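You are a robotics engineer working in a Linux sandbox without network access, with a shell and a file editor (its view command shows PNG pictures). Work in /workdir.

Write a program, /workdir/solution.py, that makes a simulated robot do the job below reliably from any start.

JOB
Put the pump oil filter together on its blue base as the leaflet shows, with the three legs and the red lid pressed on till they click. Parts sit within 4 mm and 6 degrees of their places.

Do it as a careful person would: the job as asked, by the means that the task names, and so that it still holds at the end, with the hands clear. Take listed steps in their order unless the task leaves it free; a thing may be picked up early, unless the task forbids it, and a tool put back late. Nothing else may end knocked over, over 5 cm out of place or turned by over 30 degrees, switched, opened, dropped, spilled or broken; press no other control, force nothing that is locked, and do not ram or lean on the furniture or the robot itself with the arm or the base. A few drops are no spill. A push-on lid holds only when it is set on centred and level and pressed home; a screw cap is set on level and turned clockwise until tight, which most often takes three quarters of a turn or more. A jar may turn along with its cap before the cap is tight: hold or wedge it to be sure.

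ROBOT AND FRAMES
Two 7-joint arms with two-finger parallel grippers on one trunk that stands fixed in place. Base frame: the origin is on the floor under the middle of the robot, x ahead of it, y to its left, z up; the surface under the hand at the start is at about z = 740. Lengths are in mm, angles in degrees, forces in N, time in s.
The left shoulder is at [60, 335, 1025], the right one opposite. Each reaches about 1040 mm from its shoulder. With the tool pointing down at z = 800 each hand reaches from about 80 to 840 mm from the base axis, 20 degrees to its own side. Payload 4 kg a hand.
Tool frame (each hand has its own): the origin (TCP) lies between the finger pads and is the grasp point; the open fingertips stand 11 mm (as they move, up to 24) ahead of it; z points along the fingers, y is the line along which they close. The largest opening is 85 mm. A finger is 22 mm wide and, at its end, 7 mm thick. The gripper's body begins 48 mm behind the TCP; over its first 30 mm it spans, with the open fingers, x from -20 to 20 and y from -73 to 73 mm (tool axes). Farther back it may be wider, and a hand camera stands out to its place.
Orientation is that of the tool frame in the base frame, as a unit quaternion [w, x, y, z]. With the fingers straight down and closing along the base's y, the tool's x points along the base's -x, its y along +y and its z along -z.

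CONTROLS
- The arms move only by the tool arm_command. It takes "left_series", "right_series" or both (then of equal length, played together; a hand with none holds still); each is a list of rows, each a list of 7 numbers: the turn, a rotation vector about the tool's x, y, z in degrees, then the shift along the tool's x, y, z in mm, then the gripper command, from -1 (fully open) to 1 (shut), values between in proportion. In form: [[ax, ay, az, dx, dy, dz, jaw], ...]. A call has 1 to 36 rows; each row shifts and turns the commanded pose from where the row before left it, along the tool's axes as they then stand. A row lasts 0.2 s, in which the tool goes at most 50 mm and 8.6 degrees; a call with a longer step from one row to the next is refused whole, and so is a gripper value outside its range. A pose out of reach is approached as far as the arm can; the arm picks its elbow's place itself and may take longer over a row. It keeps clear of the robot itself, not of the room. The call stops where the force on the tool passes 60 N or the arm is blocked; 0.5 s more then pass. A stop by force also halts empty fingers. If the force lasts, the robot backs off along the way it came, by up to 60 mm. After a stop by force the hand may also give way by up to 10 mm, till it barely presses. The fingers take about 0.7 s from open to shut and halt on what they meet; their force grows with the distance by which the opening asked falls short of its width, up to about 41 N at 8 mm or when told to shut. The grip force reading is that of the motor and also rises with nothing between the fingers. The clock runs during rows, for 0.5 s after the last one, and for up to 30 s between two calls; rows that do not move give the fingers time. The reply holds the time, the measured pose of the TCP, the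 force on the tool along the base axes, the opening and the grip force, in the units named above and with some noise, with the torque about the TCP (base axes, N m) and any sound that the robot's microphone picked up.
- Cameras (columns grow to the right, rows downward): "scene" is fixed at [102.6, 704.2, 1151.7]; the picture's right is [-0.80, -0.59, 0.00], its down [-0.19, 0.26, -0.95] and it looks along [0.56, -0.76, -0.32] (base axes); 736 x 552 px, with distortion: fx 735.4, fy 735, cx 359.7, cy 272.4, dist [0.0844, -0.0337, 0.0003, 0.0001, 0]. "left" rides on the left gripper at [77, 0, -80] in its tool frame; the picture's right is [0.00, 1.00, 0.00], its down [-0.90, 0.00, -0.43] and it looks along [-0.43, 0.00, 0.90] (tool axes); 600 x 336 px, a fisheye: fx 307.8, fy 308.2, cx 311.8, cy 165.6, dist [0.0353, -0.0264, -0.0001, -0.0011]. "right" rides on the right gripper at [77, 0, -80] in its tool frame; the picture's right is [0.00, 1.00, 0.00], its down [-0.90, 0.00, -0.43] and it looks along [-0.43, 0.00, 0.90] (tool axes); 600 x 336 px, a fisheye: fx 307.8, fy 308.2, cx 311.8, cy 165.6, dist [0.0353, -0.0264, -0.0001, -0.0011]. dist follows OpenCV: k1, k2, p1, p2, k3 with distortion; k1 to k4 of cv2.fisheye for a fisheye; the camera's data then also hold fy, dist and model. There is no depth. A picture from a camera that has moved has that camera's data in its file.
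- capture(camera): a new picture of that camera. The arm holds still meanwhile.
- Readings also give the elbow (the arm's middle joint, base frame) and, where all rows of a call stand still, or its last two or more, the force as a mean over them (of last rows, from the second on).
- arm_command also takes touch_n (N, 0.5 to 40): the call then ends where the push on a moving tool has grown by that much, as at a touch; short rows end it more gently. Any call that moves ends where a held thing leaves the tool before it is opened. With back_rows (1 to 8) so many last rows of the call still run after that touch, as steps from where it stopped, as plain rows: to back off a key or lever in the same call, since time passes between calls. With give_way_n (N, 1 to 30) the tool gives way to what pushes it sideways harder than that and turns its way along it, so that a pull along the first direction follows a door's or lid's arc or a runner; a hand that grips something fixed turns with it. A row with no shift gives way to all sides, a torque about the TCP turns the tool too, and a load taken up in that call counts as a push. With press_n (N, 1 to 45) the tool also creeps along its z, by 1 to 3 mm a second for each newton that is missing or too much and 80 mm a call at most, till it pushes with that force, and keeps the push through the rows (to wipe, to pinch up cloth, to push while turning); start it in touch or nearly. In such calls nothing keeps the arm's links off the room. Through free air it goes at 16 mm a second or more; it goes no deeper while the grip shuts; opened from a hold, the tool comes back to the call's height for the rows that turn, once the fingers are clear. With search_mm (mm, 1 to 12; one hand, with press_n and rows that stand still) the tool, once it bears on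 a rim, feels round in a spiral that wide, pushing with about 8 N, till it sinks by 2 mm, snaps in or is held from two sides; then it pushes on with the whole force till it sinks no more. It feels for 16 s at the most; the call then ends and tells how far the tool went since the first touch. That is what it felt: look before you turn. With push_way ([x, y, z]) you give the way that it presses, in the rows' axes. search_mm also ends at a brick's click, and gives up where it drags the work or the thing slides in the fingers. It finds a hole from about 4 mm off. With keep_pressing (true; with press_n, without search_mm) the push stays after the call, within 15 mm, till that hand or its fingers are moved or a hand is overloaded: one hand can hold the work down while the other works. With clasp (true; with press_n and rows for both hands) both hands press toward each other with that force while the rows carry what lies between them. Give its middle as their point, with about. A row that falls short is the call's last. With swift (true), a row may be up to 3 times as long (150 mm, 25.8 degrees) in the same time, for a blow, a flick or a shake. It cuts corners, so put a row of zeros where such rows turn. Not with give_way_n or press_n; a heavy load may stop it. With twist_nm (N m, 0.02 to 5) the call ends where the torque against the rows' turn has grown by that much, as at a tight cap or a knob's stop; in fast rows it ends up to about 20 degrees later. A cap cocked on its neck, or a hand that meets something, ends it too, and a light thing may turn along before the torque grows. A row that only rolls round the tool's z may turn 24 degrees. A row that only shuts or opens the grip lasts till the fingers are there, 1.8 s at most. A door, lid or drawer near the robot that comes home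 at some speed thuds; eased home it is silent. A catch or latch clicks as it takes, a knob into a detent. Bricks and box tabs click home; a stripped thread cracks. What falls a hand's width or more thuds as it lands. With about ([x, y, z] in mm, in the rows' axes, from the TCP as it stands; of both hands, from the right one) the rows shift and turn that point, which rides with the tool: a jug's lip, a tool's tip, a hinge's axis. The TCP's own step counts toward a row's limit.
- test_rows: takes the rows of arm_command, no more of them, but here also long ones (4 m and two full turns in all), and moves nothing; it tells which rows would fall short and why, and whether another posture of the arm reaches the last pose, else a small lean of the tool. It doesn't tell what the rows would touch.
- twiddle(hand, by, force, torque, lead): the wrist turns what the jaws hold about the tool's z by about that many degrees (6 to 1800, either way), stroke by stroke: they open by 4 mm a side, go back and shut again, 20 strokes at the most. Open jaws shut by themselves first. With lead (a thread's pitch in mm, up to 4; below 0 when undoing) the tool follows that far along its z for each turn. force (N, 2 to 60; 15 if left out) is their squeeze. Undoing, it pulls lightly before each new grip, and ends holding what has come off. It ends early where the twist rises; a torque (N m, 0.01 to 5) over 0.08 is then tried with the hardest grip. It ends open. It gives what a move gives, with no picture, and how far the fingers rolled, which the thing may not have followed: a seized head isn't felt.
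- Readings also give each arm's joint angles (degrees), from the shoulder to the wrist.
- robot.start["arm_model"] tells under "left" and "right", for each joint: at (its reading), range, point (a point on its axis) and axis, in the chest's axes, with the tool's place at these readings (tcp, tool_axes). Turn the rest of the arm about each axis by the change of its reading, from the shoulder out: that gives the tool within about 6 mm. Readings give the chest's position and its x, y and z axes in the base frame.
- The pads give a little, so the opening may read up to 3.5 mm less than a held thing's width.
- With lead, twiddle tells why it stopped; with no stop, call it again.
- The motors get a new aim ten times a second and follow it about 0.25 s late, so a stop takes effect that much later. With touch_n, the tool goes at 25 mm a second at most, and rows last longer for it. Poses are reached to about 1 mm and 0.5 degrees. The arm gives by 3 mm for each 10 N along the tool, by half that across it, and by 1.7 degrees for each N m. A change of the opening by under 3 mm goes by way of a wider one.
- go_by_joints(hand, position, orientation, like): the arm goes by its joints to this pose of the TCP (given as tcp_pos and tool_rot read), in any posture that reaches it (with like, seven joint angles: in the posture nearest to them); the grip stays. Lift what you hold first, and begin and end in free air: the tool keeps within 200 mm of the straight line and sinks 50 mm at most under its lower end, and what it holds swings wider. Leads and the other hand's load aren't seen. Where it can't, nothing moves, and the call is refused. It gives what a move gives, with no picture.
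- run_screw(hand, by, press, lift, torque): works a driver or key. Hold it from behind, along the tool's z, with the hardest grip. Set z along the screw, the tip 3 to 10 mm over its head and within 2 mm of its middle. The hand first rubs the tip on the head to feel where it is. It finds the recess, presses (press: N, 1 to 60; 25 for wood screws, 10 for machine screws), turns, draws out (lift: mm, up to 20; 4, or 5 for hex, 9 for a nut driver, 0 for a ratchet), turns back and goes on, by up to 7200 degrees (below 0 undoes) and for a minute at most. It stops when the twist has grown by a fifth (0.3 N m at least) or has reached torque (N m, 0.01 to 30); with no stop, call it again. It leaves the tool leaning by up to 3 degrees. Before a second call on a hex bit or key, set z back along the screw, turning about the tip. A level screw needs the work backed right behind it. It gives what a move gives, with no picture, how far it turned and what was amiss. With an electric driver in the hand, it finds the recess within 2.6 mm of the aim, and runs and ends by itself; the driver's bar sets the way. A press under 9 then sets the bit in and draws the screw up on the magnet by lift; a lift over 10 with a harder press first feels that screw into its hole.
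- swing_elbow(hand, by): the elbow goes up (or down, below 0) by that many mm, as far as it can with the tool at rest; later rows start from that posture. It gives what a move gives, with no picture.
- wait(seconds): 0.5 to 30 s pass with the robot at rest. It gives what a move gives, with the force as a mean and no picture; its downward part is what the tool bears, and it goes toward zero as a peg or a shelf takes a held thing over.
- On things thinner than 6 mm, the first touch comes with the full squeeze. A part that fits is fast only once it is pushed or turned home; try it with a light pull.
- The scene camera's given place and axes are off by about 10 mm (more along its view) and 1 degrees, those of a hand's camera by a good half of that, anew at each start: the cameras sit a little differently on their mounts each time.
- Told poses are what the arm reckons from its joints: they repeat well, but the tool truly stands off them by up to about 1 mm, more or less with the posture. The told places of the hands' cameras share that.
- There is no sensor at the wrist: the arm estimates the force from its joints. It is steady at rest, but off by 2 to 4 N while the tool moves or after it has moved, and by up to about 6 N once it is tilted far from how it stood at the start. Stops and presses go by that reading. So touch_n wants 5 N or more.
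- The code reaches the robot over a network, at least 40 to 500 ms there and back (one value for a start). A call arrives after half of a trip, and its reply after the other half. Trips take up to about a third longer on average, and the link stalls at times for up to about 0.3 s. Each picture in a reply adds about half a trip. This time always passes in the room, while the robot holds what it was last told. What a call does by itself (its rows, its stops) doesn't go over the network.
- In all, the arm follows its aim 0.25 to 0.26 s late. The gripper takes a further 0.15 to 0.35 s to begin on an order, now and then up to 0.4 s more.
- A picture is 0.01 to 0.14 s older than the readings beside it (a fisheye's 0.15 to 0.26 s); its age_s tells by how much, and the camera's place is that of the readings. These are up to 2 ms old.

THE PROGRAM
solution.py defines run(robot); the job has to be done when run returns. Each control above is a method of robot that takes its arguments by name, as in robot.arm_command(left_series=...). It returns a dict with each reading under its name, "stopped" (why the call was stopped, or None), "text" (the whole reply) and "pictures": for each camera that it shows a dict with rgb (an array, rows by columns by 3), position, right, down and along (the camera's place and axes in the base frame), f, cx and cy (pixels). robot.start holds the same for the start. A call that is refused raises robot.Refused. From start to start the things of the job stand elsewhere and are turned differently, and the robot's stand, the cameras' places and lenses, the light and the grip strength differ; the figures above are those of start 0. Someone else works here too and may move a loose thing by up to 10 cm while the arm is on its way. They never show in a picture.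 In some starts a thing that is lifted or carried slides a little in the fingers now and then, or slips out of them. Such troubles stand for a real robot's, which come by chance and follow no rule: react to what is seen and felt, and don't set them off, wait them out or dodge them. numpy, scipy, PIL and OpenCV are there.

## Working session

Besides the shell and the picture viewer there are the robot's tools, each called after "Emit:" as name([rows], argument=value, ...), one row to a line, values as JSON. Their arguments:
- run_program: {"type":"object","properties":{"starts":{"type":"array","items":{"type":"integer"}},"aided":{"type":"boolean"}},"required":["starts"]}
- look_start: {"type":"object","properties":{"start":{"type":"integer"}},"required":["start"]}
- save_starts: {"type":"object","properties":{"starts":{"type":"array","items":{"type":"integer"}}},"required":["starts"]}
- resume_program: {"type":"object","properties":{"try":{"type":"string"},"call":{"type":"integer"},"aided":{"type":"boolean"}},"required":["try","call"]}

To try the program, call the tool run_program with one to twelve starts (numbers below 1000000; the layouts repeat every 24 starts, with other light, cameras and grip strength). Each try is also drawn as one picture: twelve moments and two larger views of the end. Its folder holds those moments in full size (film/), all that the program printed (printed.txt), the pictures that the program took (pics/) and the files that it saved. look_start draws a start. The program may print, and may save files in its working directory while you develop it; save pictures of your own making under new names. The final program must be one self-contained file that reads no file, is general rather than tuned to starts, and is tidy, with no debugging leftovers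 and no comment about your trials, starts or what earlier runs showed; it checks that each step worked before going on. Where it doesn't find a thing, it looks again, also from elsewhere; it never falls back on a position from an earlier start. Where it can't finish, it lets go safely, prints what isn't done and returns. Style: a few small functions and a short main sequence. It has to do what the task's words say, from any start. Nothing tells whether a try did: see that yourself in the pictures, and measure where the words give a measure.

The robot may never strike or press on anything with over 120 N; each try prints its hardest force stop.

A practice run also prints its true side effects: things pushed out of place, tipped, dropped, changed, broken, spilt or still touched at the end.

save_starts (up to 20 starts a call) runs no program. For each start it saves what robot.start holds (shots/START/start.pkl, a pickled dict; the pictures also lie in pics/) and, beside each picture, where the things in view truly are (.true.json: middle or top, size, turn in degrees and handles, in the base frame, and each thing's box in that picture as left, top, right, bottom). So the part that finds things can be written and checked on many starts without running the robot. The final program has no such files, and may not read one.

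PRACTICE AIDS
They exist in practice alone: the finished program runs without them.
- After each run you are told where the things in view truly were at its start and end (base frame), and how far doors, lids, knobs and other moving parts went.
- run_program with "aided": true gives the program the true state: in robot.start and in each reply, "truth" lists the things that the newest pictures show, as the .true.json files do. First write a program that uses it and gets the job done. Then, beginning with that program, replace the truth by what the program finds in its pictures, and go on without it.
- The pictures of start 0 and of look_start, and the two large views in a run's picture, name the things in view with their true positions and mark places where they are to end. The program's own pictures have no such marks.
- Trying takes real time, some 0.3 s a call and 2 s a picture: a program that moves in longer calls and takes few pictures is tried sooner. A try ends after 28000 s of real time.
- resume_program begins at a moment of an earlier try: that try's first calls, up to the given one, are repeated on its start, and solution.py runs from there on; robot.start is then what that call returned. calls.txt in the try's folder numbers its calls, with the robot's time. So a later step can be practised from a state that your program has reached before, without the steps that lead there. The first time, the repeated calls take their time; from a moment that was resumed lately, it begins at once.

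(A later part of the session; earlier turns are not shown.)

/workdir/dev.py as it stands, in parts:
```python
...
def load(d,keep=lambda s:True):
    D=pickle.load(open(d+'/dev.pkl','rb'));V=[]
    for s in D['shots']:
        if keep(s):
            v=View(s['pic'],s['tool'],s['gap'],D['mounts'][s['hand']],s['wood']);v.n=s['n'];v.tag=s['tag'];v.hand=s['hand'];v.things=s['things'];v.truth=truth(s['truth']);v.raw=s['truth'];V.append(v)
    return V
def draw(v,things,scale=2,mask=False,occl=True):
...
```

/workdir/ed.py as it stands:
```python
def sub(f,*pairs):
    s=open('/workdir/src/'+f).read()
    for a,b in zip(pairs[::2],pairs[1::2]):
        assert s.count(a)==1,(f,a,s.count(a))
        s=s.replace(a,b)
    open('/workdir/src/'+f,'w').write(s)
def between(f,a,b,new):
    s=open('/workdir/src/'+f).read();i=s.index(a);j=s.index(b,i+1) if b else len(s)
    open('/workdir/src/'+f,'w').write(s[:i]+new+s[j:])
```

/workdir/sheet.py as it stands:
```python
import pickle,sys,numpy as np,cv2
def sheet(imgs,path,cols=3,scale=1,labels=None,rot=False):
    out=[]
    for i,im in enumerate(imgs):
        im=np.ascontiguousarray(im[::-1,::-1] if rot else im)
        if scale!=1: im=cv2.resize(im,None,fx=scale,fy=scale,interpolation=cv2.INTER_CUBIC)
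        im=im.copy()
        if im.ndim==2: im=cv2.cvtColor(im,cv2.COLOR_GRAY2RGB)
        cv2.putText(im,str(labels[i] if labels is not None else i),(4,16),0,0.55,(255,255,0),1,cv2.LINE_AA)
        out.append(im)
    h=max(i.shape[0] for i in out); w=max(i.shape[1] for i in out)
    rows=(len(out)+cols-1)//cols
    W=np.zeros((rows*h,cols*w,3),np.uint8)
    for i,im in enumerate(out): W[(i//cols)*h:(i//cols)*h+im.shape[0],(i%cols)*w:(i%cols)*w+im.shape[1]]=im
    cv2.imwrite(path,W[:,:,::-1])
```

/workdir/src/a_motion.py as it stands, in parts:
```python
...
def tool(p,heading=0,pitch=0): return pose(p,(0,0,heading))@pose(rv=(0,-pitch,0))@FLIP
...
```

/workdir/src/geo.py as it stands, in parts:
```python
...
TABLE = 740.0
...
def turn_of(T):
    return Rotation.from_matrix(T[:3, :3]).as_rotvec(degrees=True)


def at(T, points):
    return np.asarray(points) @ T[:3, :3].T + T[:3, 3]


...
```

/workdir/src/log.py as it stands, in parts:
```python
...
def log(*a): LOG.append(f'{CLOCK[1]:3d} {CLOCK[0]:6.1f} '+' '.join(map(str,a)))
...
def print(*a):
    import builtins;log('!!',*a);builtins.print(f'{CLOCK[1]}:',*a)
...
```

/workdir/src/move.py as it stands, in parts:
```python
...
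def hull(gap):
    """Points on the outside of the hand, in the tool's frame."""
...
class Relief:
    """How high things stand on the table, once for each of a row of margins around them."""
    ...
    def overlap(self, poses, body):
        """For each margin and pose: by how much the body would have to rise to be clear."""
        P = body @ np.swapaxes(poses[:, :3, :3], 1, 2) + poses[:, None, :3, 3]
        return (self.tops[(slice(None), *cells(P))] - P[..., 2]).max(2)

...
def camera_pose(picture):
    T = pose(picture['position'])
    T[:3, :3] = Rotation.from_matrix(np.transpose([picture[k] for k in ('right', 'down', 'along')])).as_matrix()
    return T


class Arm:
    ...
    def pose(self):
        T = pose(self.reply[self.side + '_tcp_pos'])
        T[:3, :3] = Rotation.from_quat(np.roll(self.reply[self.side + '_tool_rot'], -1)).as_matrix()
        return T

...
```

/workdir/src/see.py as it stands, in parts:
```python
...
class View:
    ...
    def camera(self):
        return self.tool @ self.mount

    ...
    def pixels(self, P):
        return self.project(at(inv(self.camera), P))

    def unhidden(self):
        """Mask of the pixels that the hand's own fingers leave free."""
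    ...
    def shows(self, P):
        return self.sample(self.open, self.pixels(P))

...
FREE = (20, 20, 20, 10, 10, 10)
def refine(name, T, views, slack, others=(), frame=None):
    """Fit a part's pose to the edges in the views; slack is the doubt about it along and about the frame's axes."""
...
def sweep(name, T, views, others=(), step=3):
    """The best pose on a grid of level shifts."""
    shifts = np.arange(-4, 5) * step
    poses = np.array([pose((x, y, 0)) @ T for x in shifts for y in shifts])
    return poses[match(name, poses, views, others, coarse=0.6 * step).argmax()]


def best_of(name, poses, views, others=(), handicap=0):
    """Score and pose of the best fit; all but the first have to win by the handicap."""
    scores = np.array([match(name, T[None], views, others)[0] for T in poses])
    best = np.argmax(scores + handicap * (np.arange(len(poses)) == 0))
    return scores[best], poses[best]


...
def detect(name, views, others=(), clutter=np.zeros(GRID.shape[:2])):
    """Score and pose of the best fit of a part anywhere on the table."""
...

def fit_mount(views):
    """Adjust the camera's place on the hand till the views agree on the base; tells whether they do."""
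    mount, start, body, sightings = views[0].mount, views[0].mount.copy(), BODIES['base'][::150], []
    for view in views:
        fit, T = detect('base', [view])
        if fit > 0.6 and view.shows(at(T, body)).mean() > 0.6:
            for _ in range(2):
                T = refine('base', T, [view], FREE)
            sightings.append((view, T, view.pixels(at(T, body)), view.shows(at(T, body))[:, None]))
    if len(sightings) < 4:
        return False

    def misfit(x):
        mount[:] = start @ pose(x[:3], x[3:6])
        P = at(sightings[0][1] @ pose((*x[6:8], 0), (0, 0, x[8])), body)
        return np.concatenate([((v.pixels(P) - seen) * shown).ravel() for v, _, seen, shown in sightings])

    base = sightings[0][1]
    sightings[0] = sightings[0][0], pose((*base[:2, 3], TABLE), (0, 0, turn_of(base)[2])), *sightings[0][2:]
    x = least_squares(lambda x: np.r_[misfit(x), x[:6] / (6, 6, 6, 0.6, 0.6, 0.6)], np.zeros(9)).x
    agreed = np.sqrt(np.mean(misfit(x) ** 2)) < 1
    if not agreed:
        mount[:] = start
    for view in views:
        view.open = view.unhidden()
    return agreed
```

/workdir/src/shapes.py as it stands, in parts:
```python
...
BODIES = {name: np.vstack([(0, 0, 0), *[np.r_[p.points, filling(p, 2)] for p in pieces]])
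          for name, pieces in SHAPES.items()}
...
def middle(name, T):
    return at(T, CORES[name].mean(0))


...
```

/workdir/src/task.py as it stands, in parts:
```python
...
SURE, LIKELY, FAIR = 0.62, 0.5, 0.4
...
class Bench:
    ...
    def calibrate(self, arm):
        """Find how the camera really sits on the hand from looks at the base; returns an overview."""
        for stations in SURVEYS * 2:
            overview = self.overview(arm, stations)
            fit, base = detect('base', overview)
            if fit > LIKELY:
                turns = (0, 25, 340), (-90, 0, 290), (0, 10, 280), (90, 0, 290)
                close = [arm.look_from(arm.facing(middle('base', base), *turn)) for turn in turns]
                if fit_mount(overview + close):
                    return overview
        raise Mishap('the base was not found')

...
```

```bash
cd /workdir; cat > L <<'E'
#!/bin/bash
# L run from to [all]
if [ -z "$4" ]; then awk -v a=$2 -v b=$3 '$1>=a && $1<=b' runs/$1/log.txt | grep -v "^ *[0-9]* *[0-9.]*   [lrs]" | grep -v "recheck.*ERR\[[ -]*[01]\.[0-9 ] [ -]*[01]\..*moved \[[ -]*0\.[0-9 ] [ -]*0\."; else awk -v a=$2 -v b=$3 '$1>=a && $1<=b' runs/$1/log.txt| grep -v "recheck.*ERR\[[ -]*[01]\.[0-9 ] [ -]*[01]\..*moved \[[ -]*0\.[0-9 ] [ -]*0\."; fi | sed -E 's/^ *([0-9]+) +[0-9.]+ +/\1 /; s/ +/ /g' | cut -c1-170
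E
chmod +x L; ./L 013_start2 0 50; ./L 013_start5 0 80; grep -h MOUNT runs/013*/log.txt
```

```text
8 detect 0.64 base@[639.3 11.3 740. ] t0.0 ERR[ -6.3 -18.6 -0. ] t0
16 MOUNT False [ 76.5 -0. -79.5] [-0.05, -0.01, -0.09]
24 detect 0.47 base@[637.7 1.9 740. ] t0.0 ERR[ -7.9 -27.2 -0. ] t0
30 detect 0.63 base@[641.1 10.7 740. ] t0.0 ERR[ -4.5 -18.7 -0. ] t0
38 MOUNT False [ 76.5 -0. -79.5] [-0.05, -0.01, -0.09]
46 detect 0.48 base@[638.5 4.3 740. ] t0.0 ERR[ -7.1 -24.9 -0. ] t0
46 !! the base was not found
48 !! Not done: beaker, leg, leg, leg, bracket, cup, strainer, cartridge, spreader, lid, funnel
48 cpu 20.697739172000002
8 settle 0.89 base@[704.1 14.1 740. ] t0.0 ERR[ 2.4 -4.8 -0. ] t0
8 settle 0.48 base@[712.4 19. 740. ] t0.0 ERR[ -6.7 -10.6 -0. ] t0
8 detect 0.89 base@[704.1 14.1 740. ] t0.0 ERR[ 2.4 -4.8 -0. ] t0
16 MOUNT True [ 78.9 -2.5 -78.8] [-0.5, -0.21, 0.42]
24 settle 0.72 base@[709.1 13.8 740. ] t0.0 ERR[ 7.4 -5. -0. ] t0
24 settle 0.50 base@[705.4 16.6 740. ] t0.0 ERR[ 14.7 -19. -0. ] t0
24 detect 0.72 base@[709.1 13.8 740. ] t0.0 ERR[ 7.4 -5. -0. ] t0
32 MOUNT False [ 75.6 1.2 -76.8] [-0.03, 0.07, -0.05]
40 settle 0.59 base@[709.2 13.4 740. ] t0.0 ERR[ 7.4 -5.5 -0. ] t0
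40 settle 0.45 base@[707.8 18.5 740. ] t0.0 ERR[ 17.2 -16.3 -0. ] t0
40 detect 0.59 base@[709.2 13.4 740. ] t0.0 ERR[ 7.4 -5.5 -0. ] t0
48 MOUNT False [ 75.6 1.2 -76.8] [-0.03, 0.07, -0.05]
54 settle 0.74 base@[709.2 14. 740. ] t0.0 ERR[ 7.5 -4.9 -0. ] t0
54 settle 0.49 base@[705.4 17. 740. ] t0.0 ERR[ 14.6 -18.6 -0. ] t0
54 detect 0.74 base@[709.2 14. 740. ] t0.0 ERR[ 7.5 -4.9 -0. ] t0
62 MOUNT False [ 75.6 1.2 -76.8] [-0.03, 0.07, -0.05]
70 settle 0.58 base@[711. 14.6 740. ] t0.0 ERR[ 8.6 -4.2 -0. ] t0
70 settle 0.47 base@[707.4 19.1 740. ] t0.0 ERR[ 16.8 -15.8 -0. ] t0
70 detect 0.58 base@[711. 14.6 740. ] t0.0 ERR[ 8.6 -4.2 -0. ] t0
78 MOUNT False [ 75.6 1.2 -76.8] [-0.03, 0.07, -0.05]
78 !! the base was not found
80 !! Not done: beaker, leg, leg, leg, bracket, cup, strainer, cartridge, spreader, lid, funnel
80 cpu 40.160667576
 16   33.5 MOUNT True [ 76.7  -2.8 -81.4] [0.15, -0.58, 0.23]
 32   67.0 MOUNT True [ 68.3  -2.7 -71.1] [0.22, 0.59, -0.33]
 16   39.7 MOUNT True [ 71.3   3.4 -71.6] [0.57, 0.12, -0.18]
 32   80.7 MOUNT True [ 81.8  -2.  -87.6] [0.18, 0.53, 0.15]
 16   35.9 MOUNT True [ 76.1   0.8 -81.9] [0.45, -0.64, 0.35]
 32   73.2 MOUNT True [ 72.1   1.3 -89. ] [-0.1, -0.13, -0.64]
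 16   33.9 MOUNT True [ 71.8   8.1 -77.5] [-0.2, 0.12, -0.02]
 32   68.0 MOUNT True [ 74.7  -7.7 -76.6] [0.34, -0.3, -0.4]
 16   36.7 MOUNT False [ 76.5  -0.  -79.5] [-0.05, -0.01, -0.09]
 38   84.2 MOUNT False [ 76.5  -0.  -79.5] [-0.05, -0.01, -0.09]
 16   35.2 MOUNT True [ 78.6   8.8 -83.9] [0.12, 0.42, 0.69]
 32   71.0 MOUNT True [ 68.9   0.2 -77.3] [0.37, 0.13, -0.66]
 16   34.0 MOUNT True [ 81.3  -1.4 -75.3] [-0.1, -0.01, 0.42]
 32   68.1 MOUNT True [ 72.5   0.8 -75.8] [0.31, 0.31, -0.17]
 16   38.6 MOUNT True [ 78.9  -2.5 -78.8] [-0.5, -0.21, 0.42]
 32   78.6 MOUNT False [ 75.6   1.2 -76.8] [-0.03, 0.07, -0.05]
 48  119.7 MOUNT False [ 75.6   1.2 -76.8] [-0.03, 0.07, -0.05]
 62  156.9 MOUNT False [ 75.6   1.2 -76.8] [-0.03, 0.07, -0.05]
 78  198.2 MOUNT False [ 75.6   1.2 -76.8] [-0.03, 0.07, -0.05]
 16   35.4 MOUNT True [ 72.8   3.2 -69.9] [0.12, 0.42, 0.16]
 32   71.2 MOUNT True [ 75.4   5.8 -91.1] [0.88, -0.5, 0.44]
 16   34.9 MOUNT True [ 66.7   6.3 -72.2] [0.15, -0.36, -0.36]
 32   70.8 MOUNT True [ 79.4  -4.9 -84.7] [-0.09, 0.3, 0.67]
 16   33.7 MOUNT True [ 79.4   4.1 -87.8] [0.08, 0.07, 0.4]
 32   67.9 MOUNT True [ 82.2   4.7 -87. ] [0.52, 0.35, 0.11]
 16   35.7 MOUNT True [ 74.8  -4.6 -81.3] [-0.24, 0.03, 0.24]
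 32   71.4 MOUNT True [ 78.3  -0.3 -88.8] [-0.28, 0.39, 0.05]
```

```bash
cd /workdir && cat > t9.py <<'E'
from dev import *
ims=[];lab=[]
for d in ('013_start2','013_start5'):
  V=load('runs/'+d,lambda s:s['n']<=33)
  for v in V:
    f,T=detect('base',[v])
    t=[x for x in v.truth if x[0]=='base']
    print(d,v.n,v.hand,v.tag[-2],f'{f:.2f}',None if T is None else (T[:3,3],round(turn_of(T)[2]),round(float(v.shows(at(T,BODIES['base'][::150])).mean()),2)),t and t[0][1][:3,3],v.wood)
    if (d[-1]=='2' and v.n in(4,6,8)) or (d[-1]=='5' and v.n in(10,12,14,16,26,28)): ims.append(draw(v,[('base',T)] if T is not None else [],1));lab.append(f'{d} {v.n}')
sheet(ims,'tmp/a.png',3,1,lab)
E
OMP_NUM_THREADS=1 python t9.py
```

```text
013_start2 4 left overview 0.75 (array([649.4 ,   9.44, 740.  ]), -97, 0.42) [645.68  30.27 740.  ] [5.1  0.12 0.28]
013_start2 6 left overview 0.73 (array([642.02,   9.71, 740.  ]), -96, 1.0) [645.68  30.27 740.  ] [5.1  0.12 0.28]
013_start2 8 left overview 0.71 (array([637.64,  11.06, 740.  ]), -98, 0.48) [645.68  30.27 740.  ] [5.1  0.12 0.28]
013_start2 10 left calibrate 0.66 (array([636.26,  25.06, 740.  ]), -96, 1.0) [645.68  30.27 740.  ] [5.1  0.12 0.28]
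013_start2 12 left calibrate 0.55 (array([641.88,  34.91, 740.  ]), -95, 1.0) [645.68  30.27 740.  ] [5.1  0.12 0.28]
013_start2 14 left calibrate 0.52 (array([636.77,  26.36, 740.  ]), -94, 1.0) [645.68  30.27 740.  ] [5.1  0.12 0.28]
013_start2 16 left calibrate 0.51 (array([651.89,  20.8 , 740.  ]), -93, 1.0) [645.68  30.27 740.  ] [5.1  0.12 0.28]
013_start2 18 left overview 0.79 (array([655.29,   1.31, 740.  ]), -100, 0.44) [645.68  30.27 740.  ] [5.1  0.12 0.28]
013_start2 20 left overview 0.74 (array([639.83,  -2.1 , 740.  ]), -98, 1.0) [645.68  30.27 740.  ] [5.1  0.12 0.28]
013_start2 22 left overview 0.73 (array([636.51,  18.55, 740.  ]), -98, 1.0) [645.68  30.27 740.  ] [5.1  0.12 0.28]
013_start2 24 left overview 0.06 (array([523.23,  25.25, 740.  ]), -90, 1.0) [645.68  30.27 740.  ] [5.1  0.12 0.28]
013_start2 26 left overview 0.74 (array([649.48,   9.65, 740.  ]), -97, 0.43) [645.68  30.27 740.  ] [5.1  0.12 0.28]
013_start2 28 left overview 0.73 (array([641.73,  12.03, 740.  ]), -96, 1.0) [645.68  30.27 740.  ] [5.1  0.12 0.28]
013_start2 30 left overview 0.71 (array([637.57,  11.03, 740.  ]), -99, 0.48) [645.68  30.27 740.  ] [5.1  0.12 0.28]
013_start2 32 left calibrate 0.63 (array([636.21,  22.64, 740.  ]), -95, 1.0) [645.68  30.27 740.  ] [5.1  0.12 0.28]
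013_start5 4 left overview 0.06 (array([603.23,  51.86, 740.  ]), 98, 0.89) [701.49  18.93 740.  ] [5.13 0.16 0.33]
013_start5 6 left overview 0.89 (array([702.13,  18.43, 740.  ]), -14, 1.0) [701.49  18.93 740.  ] [5.13 0.16 0.33]
013_start5 8 left overview 0.89 (array([701.52,  18.06, 740.  ]), -14, 0.77) [701.49  18.93 740.  ] [5.13 0.16 0.33]
013_start5 10 left calibrate 0.87 (array([701.97,  18.34, 740.  ]), -14, 1.0) [701.49  18.93 740.  ] [5.13 0.16 0.33]
013_start5 12 left calibrate 0.90 (array([701.84,  18.13, 740.  ]), -14, 1.0) [701.49  18.93 740.  ] [5.13 0.16 0.33]
013_start5 14 left calibrate 0.90 (array([701.73,  18.4 , 740.  ]), -14, 1.0) [701.49  18.93 740.  ] [5.13 0.16 0.33]
013_start5 16 left calibrate 0.91 (array([702.01,  18.18, 740.  ]), -14, 1.0) [701.49  18.93 740.  ] [5.13 0.16 0.33]
013_start5 20 right overview 0.09 (array([595.35,  37.06, 740.  ]), -13, 0.92) [701.49  18.93 740.  ] [5.19 0.12 0.29]
013_start5 22 right overview 0.78 (array([706.42,  14.52, 740.  ]), -13, 1.0) [701.49  18.93 740.  ] [5.19 0.12 0.29]
013_start5 24 right overview 0.75 (array([709.22,  14.18, 740.  ]), -13, 0.8) [701.49  18.93 740.  ] [5.19 0.12 0.29]
013_start5 26 right calibrate 0.67 (array([706.58,  26.53, 740.  ]), -13, 1.0) [701.49  18.93 740.  ] [5.19 0.12 0.29]
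013_start5 28 right calibrate 0.54 (array([706.46,  14.48, 740.  ]), -10, 1.0) [701.49  18.93 740.  ] [5.19 0.12 0.29]
013_start5 30 right calibrate 0.56 (array([704.9 ,  21.28, 740.  ]), -11, 1.0) [701.49  18.93 740.  ] [5.19 0.12 0.29]
013_start5 32 right calibrate 0.56 (array([694.34,  15.73, 740.  ]), -11, 1.0) [701.49  18.93 740.  ] [5.19 0.12 0.29]
```

View /workdir/tmp/a.png

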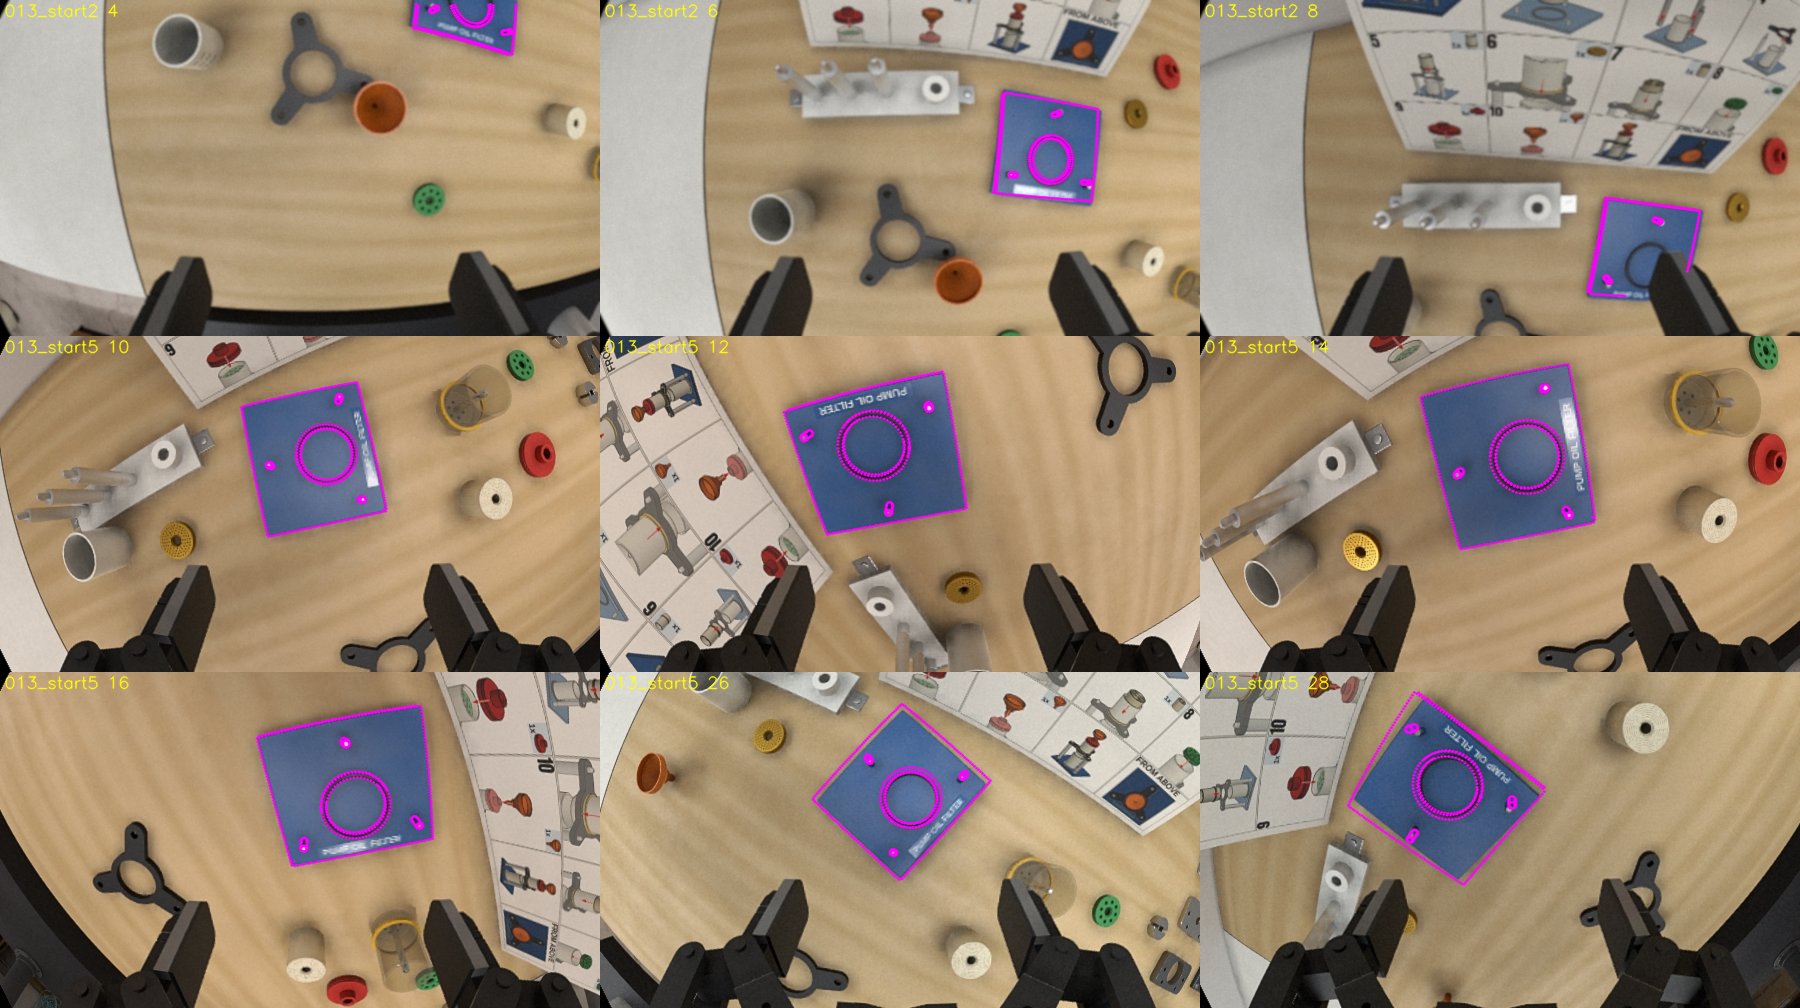

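```bash
cd /workdir && cat > e.py <<'E'
from ed import *
between('see.py','def fit_mount(views):',None,'''def sight_base(view):
    """Score and pose of the base as one view has it, whose camera may be well off its told place."""
    fit, T = detect('base', [view])
    if fit < 0.3:
        return 0, T
    fits = [pose(k * (middle('base', T) - view.camera[:3, 3])) @ T for k in (-0.06, -0.03, 0, 0.03, 0.06)]
    for _ in range(2):
        fits = [refine('base', sweep('base', X, [view], step=1), [view], FREE) for X in fits]
    return best_of('base', fits, [view])


def fit_mount(views):
    """Adjust the camera's place on the hand till the views agree on the base; tells whether they do."""
    mount, start, body = views[0].mount, views[0].mount.copy(), BODIES['base'][::150]
    sightings = [(view, at(T, body), T) for view in views for fit, T in [sight_base(view)] if fit > 0.7]
    sightings = [(view, view.pixels(P), view.shows(P)[:, None], T) for view, P, T in sightings if view.shows(P).mean() > 0.6]
    if len(sightings) < 4:
        return False

    def misfit(x):
        mount[:] = start @ pose(x[:3], x[3:6])
        P = at(pose((*x[6:8], TABLE), (0, 0, x[8])), body)
        return np.concatenate([((view.pixels(P) - seen) * shown).ravel() for view, seen, shown, _ in sightings])

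    base = sightings[-1][-1]
    guess = np.r_[np.zeros(6), base[:2, 3], turn_of(base)[2]]
    x = least_squares(lambda x: np.r_[misfit(x), x[:6] / (6, 6, 6, 0.6, 0.6, 0.6)], guess, loss='soft_l1').x
    agreed = np.sqrt(np.mean(misfit(x) ** 2)) < 1
    if not agreed:
        mount[:] = start
    for view in views:
        view.open = view.unhidden()
    return agreed
''')
sub('task.py',"""            fit, base = detect('base', overview)
            if fit > LIKELY:""","""            fit, base = max(map(sight_base, overview), key=lambda f: f[0])
            if fit > LIKELY:""")
E
python e.py; cat > t9.py <<'E'
from dev import *
import dev
for d in sys.argv[1:]:
  V=load('runs/'+d,lambda s:s['n']<=32)
  for h in ('left','right'):
    W=[v for v in V if v.hand==h][:7]
    if len(W)<7: continue
    old=W[0].mount.copy()
    told=inv(W[0].tool)@camera_pose(W[0].picture);W[0].mount[:]=told
    for v in W: v.open=v.unhidden()
    t=time.time();sc=np.array([sight_base(v)[0] for v in W])
    ok=fit_mount(W)
    f,T=detect('base',W);tr=[x for x in W[-1].truth if x[0]=='base'][0][1]
    print(d,h,sc,ok,W[0].mount[:3,3],'old',old[:3,3],f'{f:.2f}',T[:2,3]-tr[:2,3],f'{time.time()-t:.0f}s')
E
export OMP_NUM_THREADS=1; python t9.py 013_start2 013_start5 013_start0 013_start3 013_start4 013_start6 > tmp/o1 & python t9.py 013_start7 013_start8 013_start9 013_start10 013_start14 013_start15 > tmp/o2; wait; cat tmp/o1 tmp/o2
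```

```text
013_start2 left [0.82 0.88 0.83 0.86 0.89 0.89 0.89] True [ 73.6   -5.27 -63.47] old [ 76.54  -0.01 -79.45] 0.88 [ 0.16 -1.76] 18s
013_start5 left [0.   0.89 0.88 0.88 0.9  0.9  0.91] True [ 78.92  -2.58 -78.75] old [ 78.89  -2.55 -78.78] 0.90 [ 0.39 -0.67] 16s
013_start5 right [0.   0.88 0.85 0.89 0.89 0.89 0.89] True [ 78.15   3.41 -95.8 ] old [ 75.6   1.2 -76.8] 0.90 [-0.3  -0.34] 16s
013_start0 left [0.86 0.88 0.75 0.88 0.88 0.89 0.89] True [ 76.63  -2.96 -81.29] old [ 76.74  -2.82 -81.36] 0.89 [0.02 0.33] 17s
013_start0 right [0.91 0.89 0.88 0.9  0.91 0.9  0.89] True [ 68.31  -2.7  -71.08] old [ 68.27  -2.7  -71.09] 0.90 [-0.82  0.74] 17s
013_start3 left [0.88 0.5  0.   0.9  0.89 0.89 0.92] True [ 78.66   8.77 -83.89] old [ 78.62   8.78 -83.94] 0.90 [-0.04  1.24] 16s
013_start3 right [0.9  0.78 0.   0.88 0.9  0.89 0.91] True [ 67.71   0.57 -77.47] old [ 68.87   0.2  -77.32] 0.88 [0.85 0.6 ] 17s
013_start4 left [0.85 0.85 0.83 0.9  0.89 0.89 0.9 ] True [ 81.03  -1.37 -75.35] old [ 81.31  -1.42 -75.26] 0.88 [-0.11 -0.55] 18s
013_start4 right [0.84 0.88 0.89 0.89 0.9  0.9  0.9 ] True [ 72.52   0.82 -75.82] old [ 72.5    0.84 -75.82] 0.90 [-0.7  -0.03] 17s
013_start6 left [0.87 0.89 0.89 0.88 0.91 0.89 0.91] True [ 72.85   3.18 -69.86] old [ 72.85   3.18 -69.88] 0.90 [-0.14 -0.43] 19s
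013_start6 right [0.9  0.88 0.86 0.9  0.9  0.89 0.9 ] True [ 75.42   5.87 -91.12] old [ 75.44   5.84 -91.12] 0.90 [-0.94 -0.9 ] 19s
013_start7 left [0.89 0.73 0.   0.89 0.88 0.9  0.92] True [ 66.7    6.21 -72.11] old [ 66.67   6.26 -72.17] 0.90 [ 0.44 -0.63] 17s
013_start7 right [0.89 0.62 0.   0.89 0.92 0.89 0.9 ] True [ 79.34  -4.92 -84.67] old [ 79.37  -4.91 -84.66] 0.91 [ 0.09 -0.54] 17s
013_start8 left [0.9  0.88 0.82 0.88 0.9  0.88 0.91] True [ 79.43   4.08 -87.74] old [ 79.37   4.07 -87.76] 0.90 [ 0.15 -0.45] 18s
013_start8 right [0.9  0.89 0.9  0.91 0.88 0.89 0.88] True [ 82.19   4.65 -86.99] old [ 82.18   4.68 -86.97] 0.90 [-0.04 -0.65] 17s
013_start9 left [0.84 0.86 0.83 0.9  0.89 0.89 0.9 ] True [ 74.84  -4.67 -81.11] old [ 74.75  -4.6  -81.26] 0.89 [ 0.04 -1.66] 17s
013_start9 right [0.68 0.89 0.87 0.89 0.9  0.89 0.9 ] True [ 78.39  -0.34 -88.72] old [ 78.33  -0.33 -88.78] 0.90 [ 0.05 -0.46] 17s
013_start10 left [0.87 0.89 0.88 0.89 0.92 0.9  0.9 ] True [ 71.38   3.35 -71.54] old [ 71.32   3.41 -71.61] 0.90 [-0.76 -1.24] 17s
013_start10 right [0.88 0.88 0.83 0.89 0.9  0.91 0.92] True [ 81.82  -2.   -87.58] old [ 81.83  -2.01 -87.57] 0.90 [-0.32  0.57] 17s
013_start14 left [0.85 0.89 0.86 0.91 0.89 0.89 0.91] True [ 76.05   0.76 -81.88] old [ 76.1    0.77 -81.87] 0.90 [ 0.35 -0.06] 17s
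013_start14 right [0.86 0.88 0.76 0.88 0.91 0.88 0.9 ] True [ 71.73   1.28 -89.11] old [ 72.12   1.28 -89.  ] 0.90 [0.57 0.21] 19s
013_start15 left [0.75 0.88 0.86 0.88 0.9  0.89 0.9 ] True [ 71.86   8.11 -77.42] old [ 71.8    8.08 -77.47] 0.89 [ 0.79 -0.65] 18s
013_start15 right [0.   0.88 0.81 0.89 0.9  0.89 0.89] True [ 74.69  -7.67 -76.64] old [ 74.73  -7.67 -76.62] 0.89 [0.01 1.03] 18s
```

```bash
cd /workdir && ./L 013_start9 48 58 a; ./L 013_start9 72 80 a;  ./L 013_start15 48 96 a | grep -v "overview\|park\|swing"
```

```text
49 l inspect.look_from 5 [694.7 -46.6 950.5] F [ 1. -1. 1.9] gap 67.7 q [ 27 56 -17 39 18 72 -17] 
50 INSPECT True True False beaker@[ 667.8 -133.6 751.9] t0.3 ERR[-0.4 -0.7 0.8] t0 off [0.8 0.1 0.9]
50 == PLAN leg left grasp [-9.8 0. 90.4] lean 24 head -18 seat
51 l take.travel 12 [721.4 192.1 902. ] F [ 1.1 -0.3 3.2] gap 27.6 q [ -1 43 -20 78 18 38 -5] 
53 l shift.take 3 [720.3 192. 887.9] F [ 0.5 -0.9 2.7] gap 27.6 q [ 2 44 -17 79 18 36 -10] 
54 l shift.take 13 {'touch_n': 8} [723.5 191.8 851.1] F [-0.4 -0.5 3.2] gap 27.6 q [ 3 46 -15 81 19 30 -12] STOP touch 
55 l shift.grip 1 [723.4 191.7 851.1] F [-0.2 -0.3 2.9] gap 27.6 q [ 3 46 -15 81 19 30 -12] 
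56 l shift.rise 6 [723.4 192. 920.5] F [1.1 0.7 1.2] gap 27.6 q [ 2 42 -17 77 17 39 -9] 
56 !! the hand met something on its way to the leg
57 l overview.look_from 12 [ 469.8 219.9 1040.1] F [1.5 0.1 1.1] gap 85.2 q [ 2 11 -17 97 7 63 -22] 
72 swing [100.0, -400.0, 1438.1] [-55 12 -43 96 8 76 11]
73 l take.travel 18 [721.7 192.1 903.2] F [ 0. -1.6 1.6] gap 28.4 q [ 3 42 -15 78 17 37 -11] 
75 l shift.take 3 [720.9 192.6 888.2] F [ 0.9 -1.4 1.4] gap 28.4 q [ 2 44 -16 79 17 35 -8] 
76 l shift.take 13 {'touch_n': 8} [723.2 191.5 851.1] F [ 0.6 -1.3 1.2] gap 28.4 q [ 3 46 -14 82 18 29 -10] STOP touch 
77 l shift.grip 1 [723.2 191.4 851.1] F [ 0.8 -1.4 1.2] gap 28.4 q [ 3 46 -14 82 18 29 -10] 
78 l shift.rise 6 [722.8 191.1 920.8] F [-0.9 1. 0.7] gap 28.4 q [ 2 41 -16 77 16 39 -8] 
78 !! the hand met something on its way to the leg
79 l overview.look_from 12 [ 470.5 220.7 1040.6] F [ 0.9 -0.6 0.5] gap 84.8 q [ 3 11 -16 97 7 64 -22] 
48 detect 0.77 leg@[784.1 57. 748. ] t90.0 ERR[ 52.7 -72. -12. ] t0
68 == PLAN beaker left grasp [-5.5 0. 74.2] lean 16 head -12 seat
71 l take.travel 15 [626.4 261.9 874.1] F [ 0.5 -1.7 -0.5] gap 77.2 q [ 6 35 0 94 -4 36 9] 
73 l shift.take 3 [627.3 263. 859.4] F [ 0.2 -1.5 -0.5] gap 77.2 q [ 4 36 -2 95 -4 33 14] 
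74 l shift.take 13 {'touch_n': 8} [627.9 261.3 814.2] F [ 0.5 -1.1 -0.4] gap 77.2 q [ 4 41 -2 97 -3 27 13] 
76 l shift.take 3 {'touch_n': 8} [627.2 262.7 814.9] F [ 0.3 -1.3 -1.6] gap 77.2 q [ 3 41 -3 96 -3 27 15] 
77 l take.grip 1 [627.2 262.6 815.1] F [ 0.1 -1. -1.3] gap 54.5 q [ 3 41 -3 96 -3 27 15] 
78 l bring.travel 26 [684.2 -59.8 854.1] F [-0.5 -2.1 -0.6] gap 54.5 q [ 36 58 7 50 -1 57 -17] 
79 in_fingers 0.87 beaker@[689.7 -61.7 779.4] t0.1 ERR[-0.3 -0.6 0.3] t0 moved [ 0.4 -0.3 0.4]
79 recheck 0.87 base@[690.3 -62.3 740. ] t0.0 ERR[ 0.4 -0.8 0. ] t0 moved [-0. -1.5 0. ]
80 l shift.lower 4 [685.1 -60.6 847.9] F [ 0.9 -2.1 0.2] gap 54.5 q [ 37 58 7 50 -1 57 -18] 
81 l shift.lower 12 {'touch_n': 8} [684.9 -61. 825.8] F [-1.9 -0.6 5.6] gap 54.5 q [ 36 60 7 52 -1 53 -18] 
81 lower True off [ 0.2 -0.7 0.1]
82 l shift.grip 1 [684.7 -60.9 825.8] F [ 0.3 -1.8 -0.3] gap 67.5 q [ 36 60 7 52 -1 54 -18] 
83 l shift.rise 6 [685.1 -60.1 890.7] F [ 0.5 -0.9 -0.5] gap 67.5 q [ 36 56 7 47 -1 62 -17] 
85 l inspect.look_from 5 [708.4 26.5 950.3] F [ 0.8 -2.7 -0.5] gap 67.5 q [28 50 5 49 -2 66 -9] 
86 INSPECT True True False beaker@[691. -62.6 752.3] t0.4 ERR[-0.2 -0.8 1.1] t0 off [ 0.4 -0.6 1.3]
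87 l look_closer.travel 11 [731.2 153.7 884.2] F [ 0.5 -1.1 -0.4] gap 85.2 q [14 65 -3 28 2 88 36] 
89 l look_closer.travel 14 [725. 131.5 884.3] F [ 0.3 -0.4 -1.5] gap 85.2 q [ 18 64 6 28 -6 88 -33] 
90 settle 0.62 leg@[786.7 77.5 748. ] t90.0 ERR[ 54.9 -52.5 -12. ] t0
90 settle 0.64 leg@[786.2 173.3 748. ] t90.0 ERR[ 54.7 -78.8 -12. ] t0
90 CLOSER leg@[786.2 173.3 748. ] t90.0 ERR[ 54.7 -78.8 -12. ] t0
90 == PLAN leg left grasp [-23.9 0. 72.4] lean 16 head -91 to [492.7 303.2 748. ] t90
91 l take.travel 20 [779.1 101.3 875.9] F [ 0.6 -1.9 -0.5] gap 27.5 q [ 14 60 -10 43 8 62 71] 
92 recheck 0.63 leg@[785.9 165.4 748. ] t90.0 ERR[ 53.6 -86.6 -12. ] t0 moved [-0.3 -7.9 -0. ]
93 l shift.grip 1 [779.2 101.3 876. ] F [ 0.6 -2.1 -1. ] gap 27.5 q [ 14 60 -10 43 8 62 71] 
94 l shift.rise 6 [778.8 101.2 946. ] F [ 1.6 -2.1 0.2] gap 27.5 q [ 14 58 -10 34 8 73 71] 
94 !! the leg is not where it was
```

```bash
cd /workdir && awk '$1>=32 && $1<=68' runs/013_start15/log.txt | grep "leg\|rack@" | grep -v settle| cut -c1-120; grep -h "detect.* rack@" runs/013*/log.txt | cut -c1-70; cat > t9.py <<'E'
from dev import *
V=load('runs/013_start15',lambda s:s['n']<=8)
V2=load('runs/013_start9',lambda s:50<=s['n']<=53)
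th=load('runs/013_start15',lambda s:s['n']==72)[0].things
sheet([draw(v,[t for t in th if t[0] in('rack','leg')],1) for v in V[1:]]+[draw(v,[t for t in v.things if t[0] in('rack','leg')],1) for v in V2[-1:]]+[cv2.resize(cv2.imread('runs/013_start15/pics/'+sorted(__import__('os').listdir('runs/013_start15/pics'))[1])[:,:,::-1],(448,336))][:0],'tmp/a.png',2,1.3)
v=V2[-1]
R=Relief(v.things)
T=v.tool.copy()
for z in (860,851,842):
    T[:3,3]=723.5,191.8,z
    print(z,R.overlap(T[None],hull(28))[:,0])
E
OMP_NUM_THREADS=1 python t9.py; ls runs/013_start9/film | head -20
```

```text
 32   68.0 detect 0.68 rack@[730.8 235.5 740. ] t0.0
 32   68.0 recheck 0.61 leg@[729.7 189.9 752. ] t0.0 ERR[-1.3 -0.1  0. ] t0 moved [-1.2 -0.5  0. ]
 32   68.0 detect 0.75 leg@[784.2  65.1 748. ] t90.0 ERR[ 52.4 -63.9 -12. ] t0
 32   68.0 recheck 0.61 leg@[730.9 235.  752. ] t0.0 ERR[-0.1 -0.   0. ] t0 moved [ 0.1 -0.5  0. ]
 32   68.0 detect 0.78 leg@[784.   56.9 748. ] t90.0 ERR[ 52.7 -72.1 -12. ] t0
 32   68.0 recheck 0.69 leg@[731.1 280.1 752. ] t0.0 ERR[ 0.1  0.1 -0. ] t0 moved [ 0.3 -0.4  0. ]
 48  115.0 recheck 0.61 leg@[730.8 235.2 752. ] t0.0 ERR[-0.2  0.2  0. ] t0 moved [-0.  -0.2  0. ]
 48  115.0 detect 0.77 leg@[784.1  57.  748. ] t90.0 ERR[ 52.7 -72.  -12. ] t0
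 68  148.3 recheck 0.62 leg@[731.1 235.1 752. ] t0.0 ERR[0.1 0.1 0. ] t0 moved [ 0.3 -0.4  0. ]
 32   67.0 detect 0.69 rack@[730.3 235.7 740. ] t0.0
 32   80.7 detect 0.70 rack@[730.8 284.9 740. ] t0.0
 32   73.2 detect 0.71 rack@[731.4 285.  740. ] t0.0
 32   68.0 detect 0.68 rack@[730.8 235.5 740. ] t0.0
 32   71.0 detect 0.69 rack@[731.6 185.9 740. ] t0.0
 32   68.1 detect 0.68 rack@[730.6 185.6 740. ] t0.0
 32   71.2 detect 0.69 rack@[730.4 235.2 740. ] t0.0
 32   70.8 detect 0.67 rack@[730.8 285.5 740. ] t0.0
 32   67.9 detect 0.71 rack@[731.6 335.2 740. ] t0.0
 32   71.4 detect 0.68 rack@[731.2 234.6 740. ] t0.0
860 [-54.18 -53.18  23.78  24.78  40.98  43.23]
851 [-45.18 -44.18  32.78  33.78  49.98  52.23]
842 [-36.18 -35.18  41.78  42.78  58.98  61.23]
00_0s.png
01_28s.png
02_59s.png
03_112s.png
04_143s.png
05_185s.png
06_232s.png
07_290s.png
08_364s.png
09_455s.png
10_562s.png
11_681s.png
```

View /workdir/tmp/a.png

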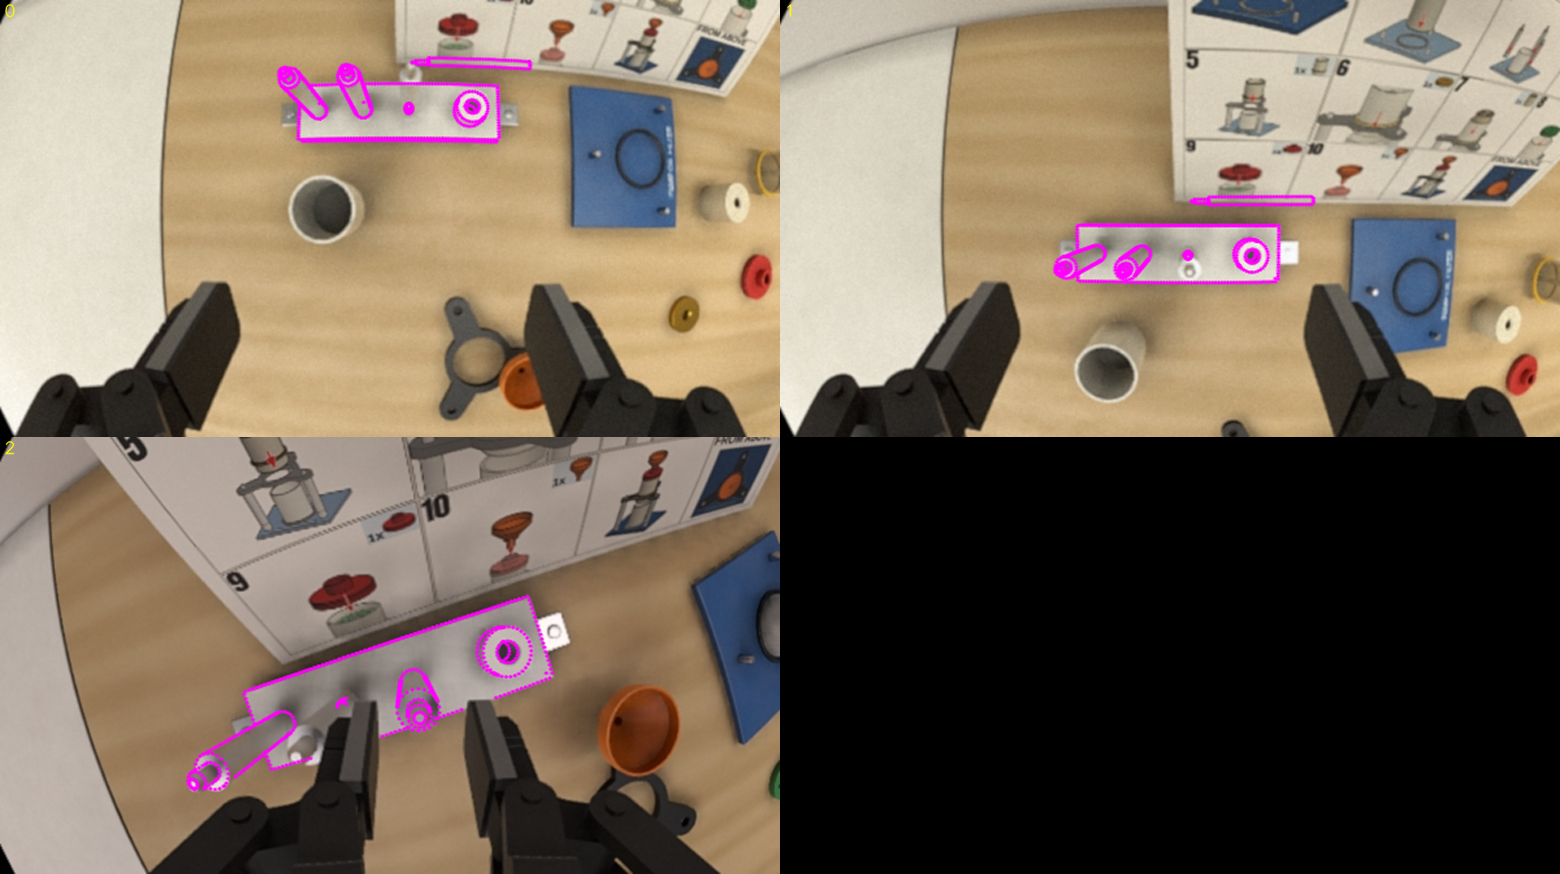

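```bash
cd /workdir && ./L 013_start4 208 214; ./L 013_start8 245 251; echo; ./L 013_start6 84 252 | grep -v "settle\|rack@" | cut -c1-130; cat > t9.py <<'E'
from dev import *
V=load('runs/013_start4',lambda s:s['n']==212)+load('runs/013_start8',lambda s:s['n']==249)+load('runs/013_start6',lambda s:'closer' in ' '.join(s['tag']))[:2]
sheet([draw(v,[t for t in v.things if t[0] in('base','leg','bracket')],1) if i<2 else v.picture['rgb'] for i,v in enumerate(V)],'tmp/a.png',2,1.4)
E
OMP_NUM_THREADS=1 python t9.py
```

```text
212 in_fingers 0.76 funnel@[ 634.3 -146.1 976.5] t0.3 ERR[-1. 0.8 0.5] t0 moved [ 0.1 -0.2 -0. ]
214 !! the base is not where it was
249 in_fingers 0.80 funnel@[666.8 2.3 975.6] t0.9 ERR[-2. 0.3 0.5] t1 moved [ 0. -0.4 -0. ]
251 !! the base is not where it was

90 !! the leg slipped out
104 recheck 0.19 leg@[733.1 275.8 752. ] t0.0 ERR[ 96.1 249.8 1. ] t0 moved [ 3.5 -4.4 0. ]
104 detect 0.76 leg@[760. 100. 748.2] t89.0 ERR[ 74.7 160. -10.8] t0
110 CLOSER leg@[763.7 226.4 754.6] t89.9 ERR[ 78.1 164.4 -4.4] t0
110 == PLAN leg left grasp [-22.3 0. 65.2] lean 22 head -91 to [468.7 319.2 748. ] t90
112 recheck 0.65 leg@[761.3 238.1 754.6] t89.9 ERR[ 76. 176.1 -4.4] t0 moved [-2.4 11.7 0. ]
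114 !! the leg is not where it was
128 recheck 0.71 leg@[761.9 241. 754.6] t89.9 ERR[ 76.3 179. -4.4] t0 moved [ 0.5 2.9 -0. ]
128 recheck 0.84 strainer@[513.9 -77.7 740. ] t0.0 ERR[-1.1 -0.7 0. ] t0 moved [ 0. -0. 0.]
134 CLOSER leg@[764.1 253.4 754.6] t89.9 ERR[ 77.7 191.4 -4.4] t0
134 == PLAN leg left grasp [-23.9 0. 72.4] lean 6 head -92 to [425.5 262. 748. ] t90
136 recheck 0.44 leg@[763.6 252.9 754.6] t89.9 ERR[ 75.4 191. -4.4] t0 moved [-0.5 -0.4 -0. ]
139 recheck 0.48 leg@[758.8 238.1 754.6] t89.9 ERR[ 70.9 176.1 -4.4] t0 moved [ -4.8 -14.8 0. ]
141 !! the leg is not where it was
155 recheck 0.75 leg@[761.9 233.2 754.6] t89.9 ERR[ 76. 171.2 -4.4] t0 moved [ 3.2 -4.9 -0. ]
155 recheck 0.85 cup@[ 650.4 -205.7 740. ] t0.0 ERR[-0.6 -0.7 0. ] t0 moved [0. 0. 0.]
161 CLOSER leg@[758.6 111.4 769.8] t98.0 ERR[ 72.7 170.9 -3.8] t0
161 == PLAN leg left grasp [17.8 0. 88.2] lean 50 head -89 to [480. 262. 740.] t0
163 recheck 0.62 leg@[754.7 110.5 769.8] t98.0 ERR[ 69.9 170. -3.8] t0 moved [-3.9 -0.9 -0. ]
167 !! the hand met something on its way to the leg
181 recheck 0.75 leg@[754.9 126.8 769.8] t98.0 ERR[ 72.1 186.2 -3.8] t0 moved [ 0.1 16.2 0. ]
181 recheck 0.86 funnel@[474. 120. 740.] t0.0 ERR[-1. -0. -0.] t0 moved [-0.1 -0.2 -0. ]
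187 CLOSER leg@[758.4 112.4 769.8] t98.0 ERR[ 75.9 171.8 -3.8] t0
187 == PLAN leg left grasp [-17.8 0. 88.2] lean 50 head 87 to [600. 300. 740.] t0
189 recheck 0.61 leg@[757.9 110.8 769.8] t98.0 ERR[ 75.2 170.2 -3.8] t0 moved [-0.5 -1.6 0. ]
192 recheck 0.63 leg@[757.9 115.8 769.8] t98.0 ERR[ 75.2 175.2 -3.8] t0 moved [-0. 5. -0.]
197 !! the fingers missed the leg
211 recheck 0.73 leg@[754.7 104.4 769.8] t98.0 ERR[ 72.3 163.8 -3.8] t0 moved [ -3.2 -11.4 0. ]
217 CLOSER leg@[757.9 108.9 769.8] t98.0 ERR[ 75.3 168.3 -3.8] t0
217 == PLAN leg left grasp [-17.8 0. 88.2] lean 50 head 87 to [600. 300. 740.] t0
219 recheck 0.62 leg@[757.4 108.6 769.8] t98.0 ERR[ 74.6 168. -3.8] t0 moved [-0.6 -0.3 0. ]
222 recheck 0.62 leg@[757.4 110.4 769.8] t98.0 ERR[ 74.4 169.9 -3.8] t0 moved [ 0.1 1.9 -0. ]
228 !! the fingers missed the leg
242 recheck 0.76 leg@[755.1 104.7 769.8] t98.0 ERR[ 72.4 164.1 -3.8] t0 moved [-2.3 -5.8 0. ]
248 CLOSER leg@[766.9 227.8 769.8] t98.0 ERR[ 79.4 166.4 -3.8] t0
248 == PLAN leg left grasp [-18.9 0. 57.9] lean 30 head -93 to [468.7 319.2 748. ] t90
250 recheck 0.59 leg@[763.4 219.4 769.8] t98.0 ERR[ 74.8 158.1 -3.8] t0 moved [-3.5 -8.4 -0. ]
252 !! the leg is not where it was
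```

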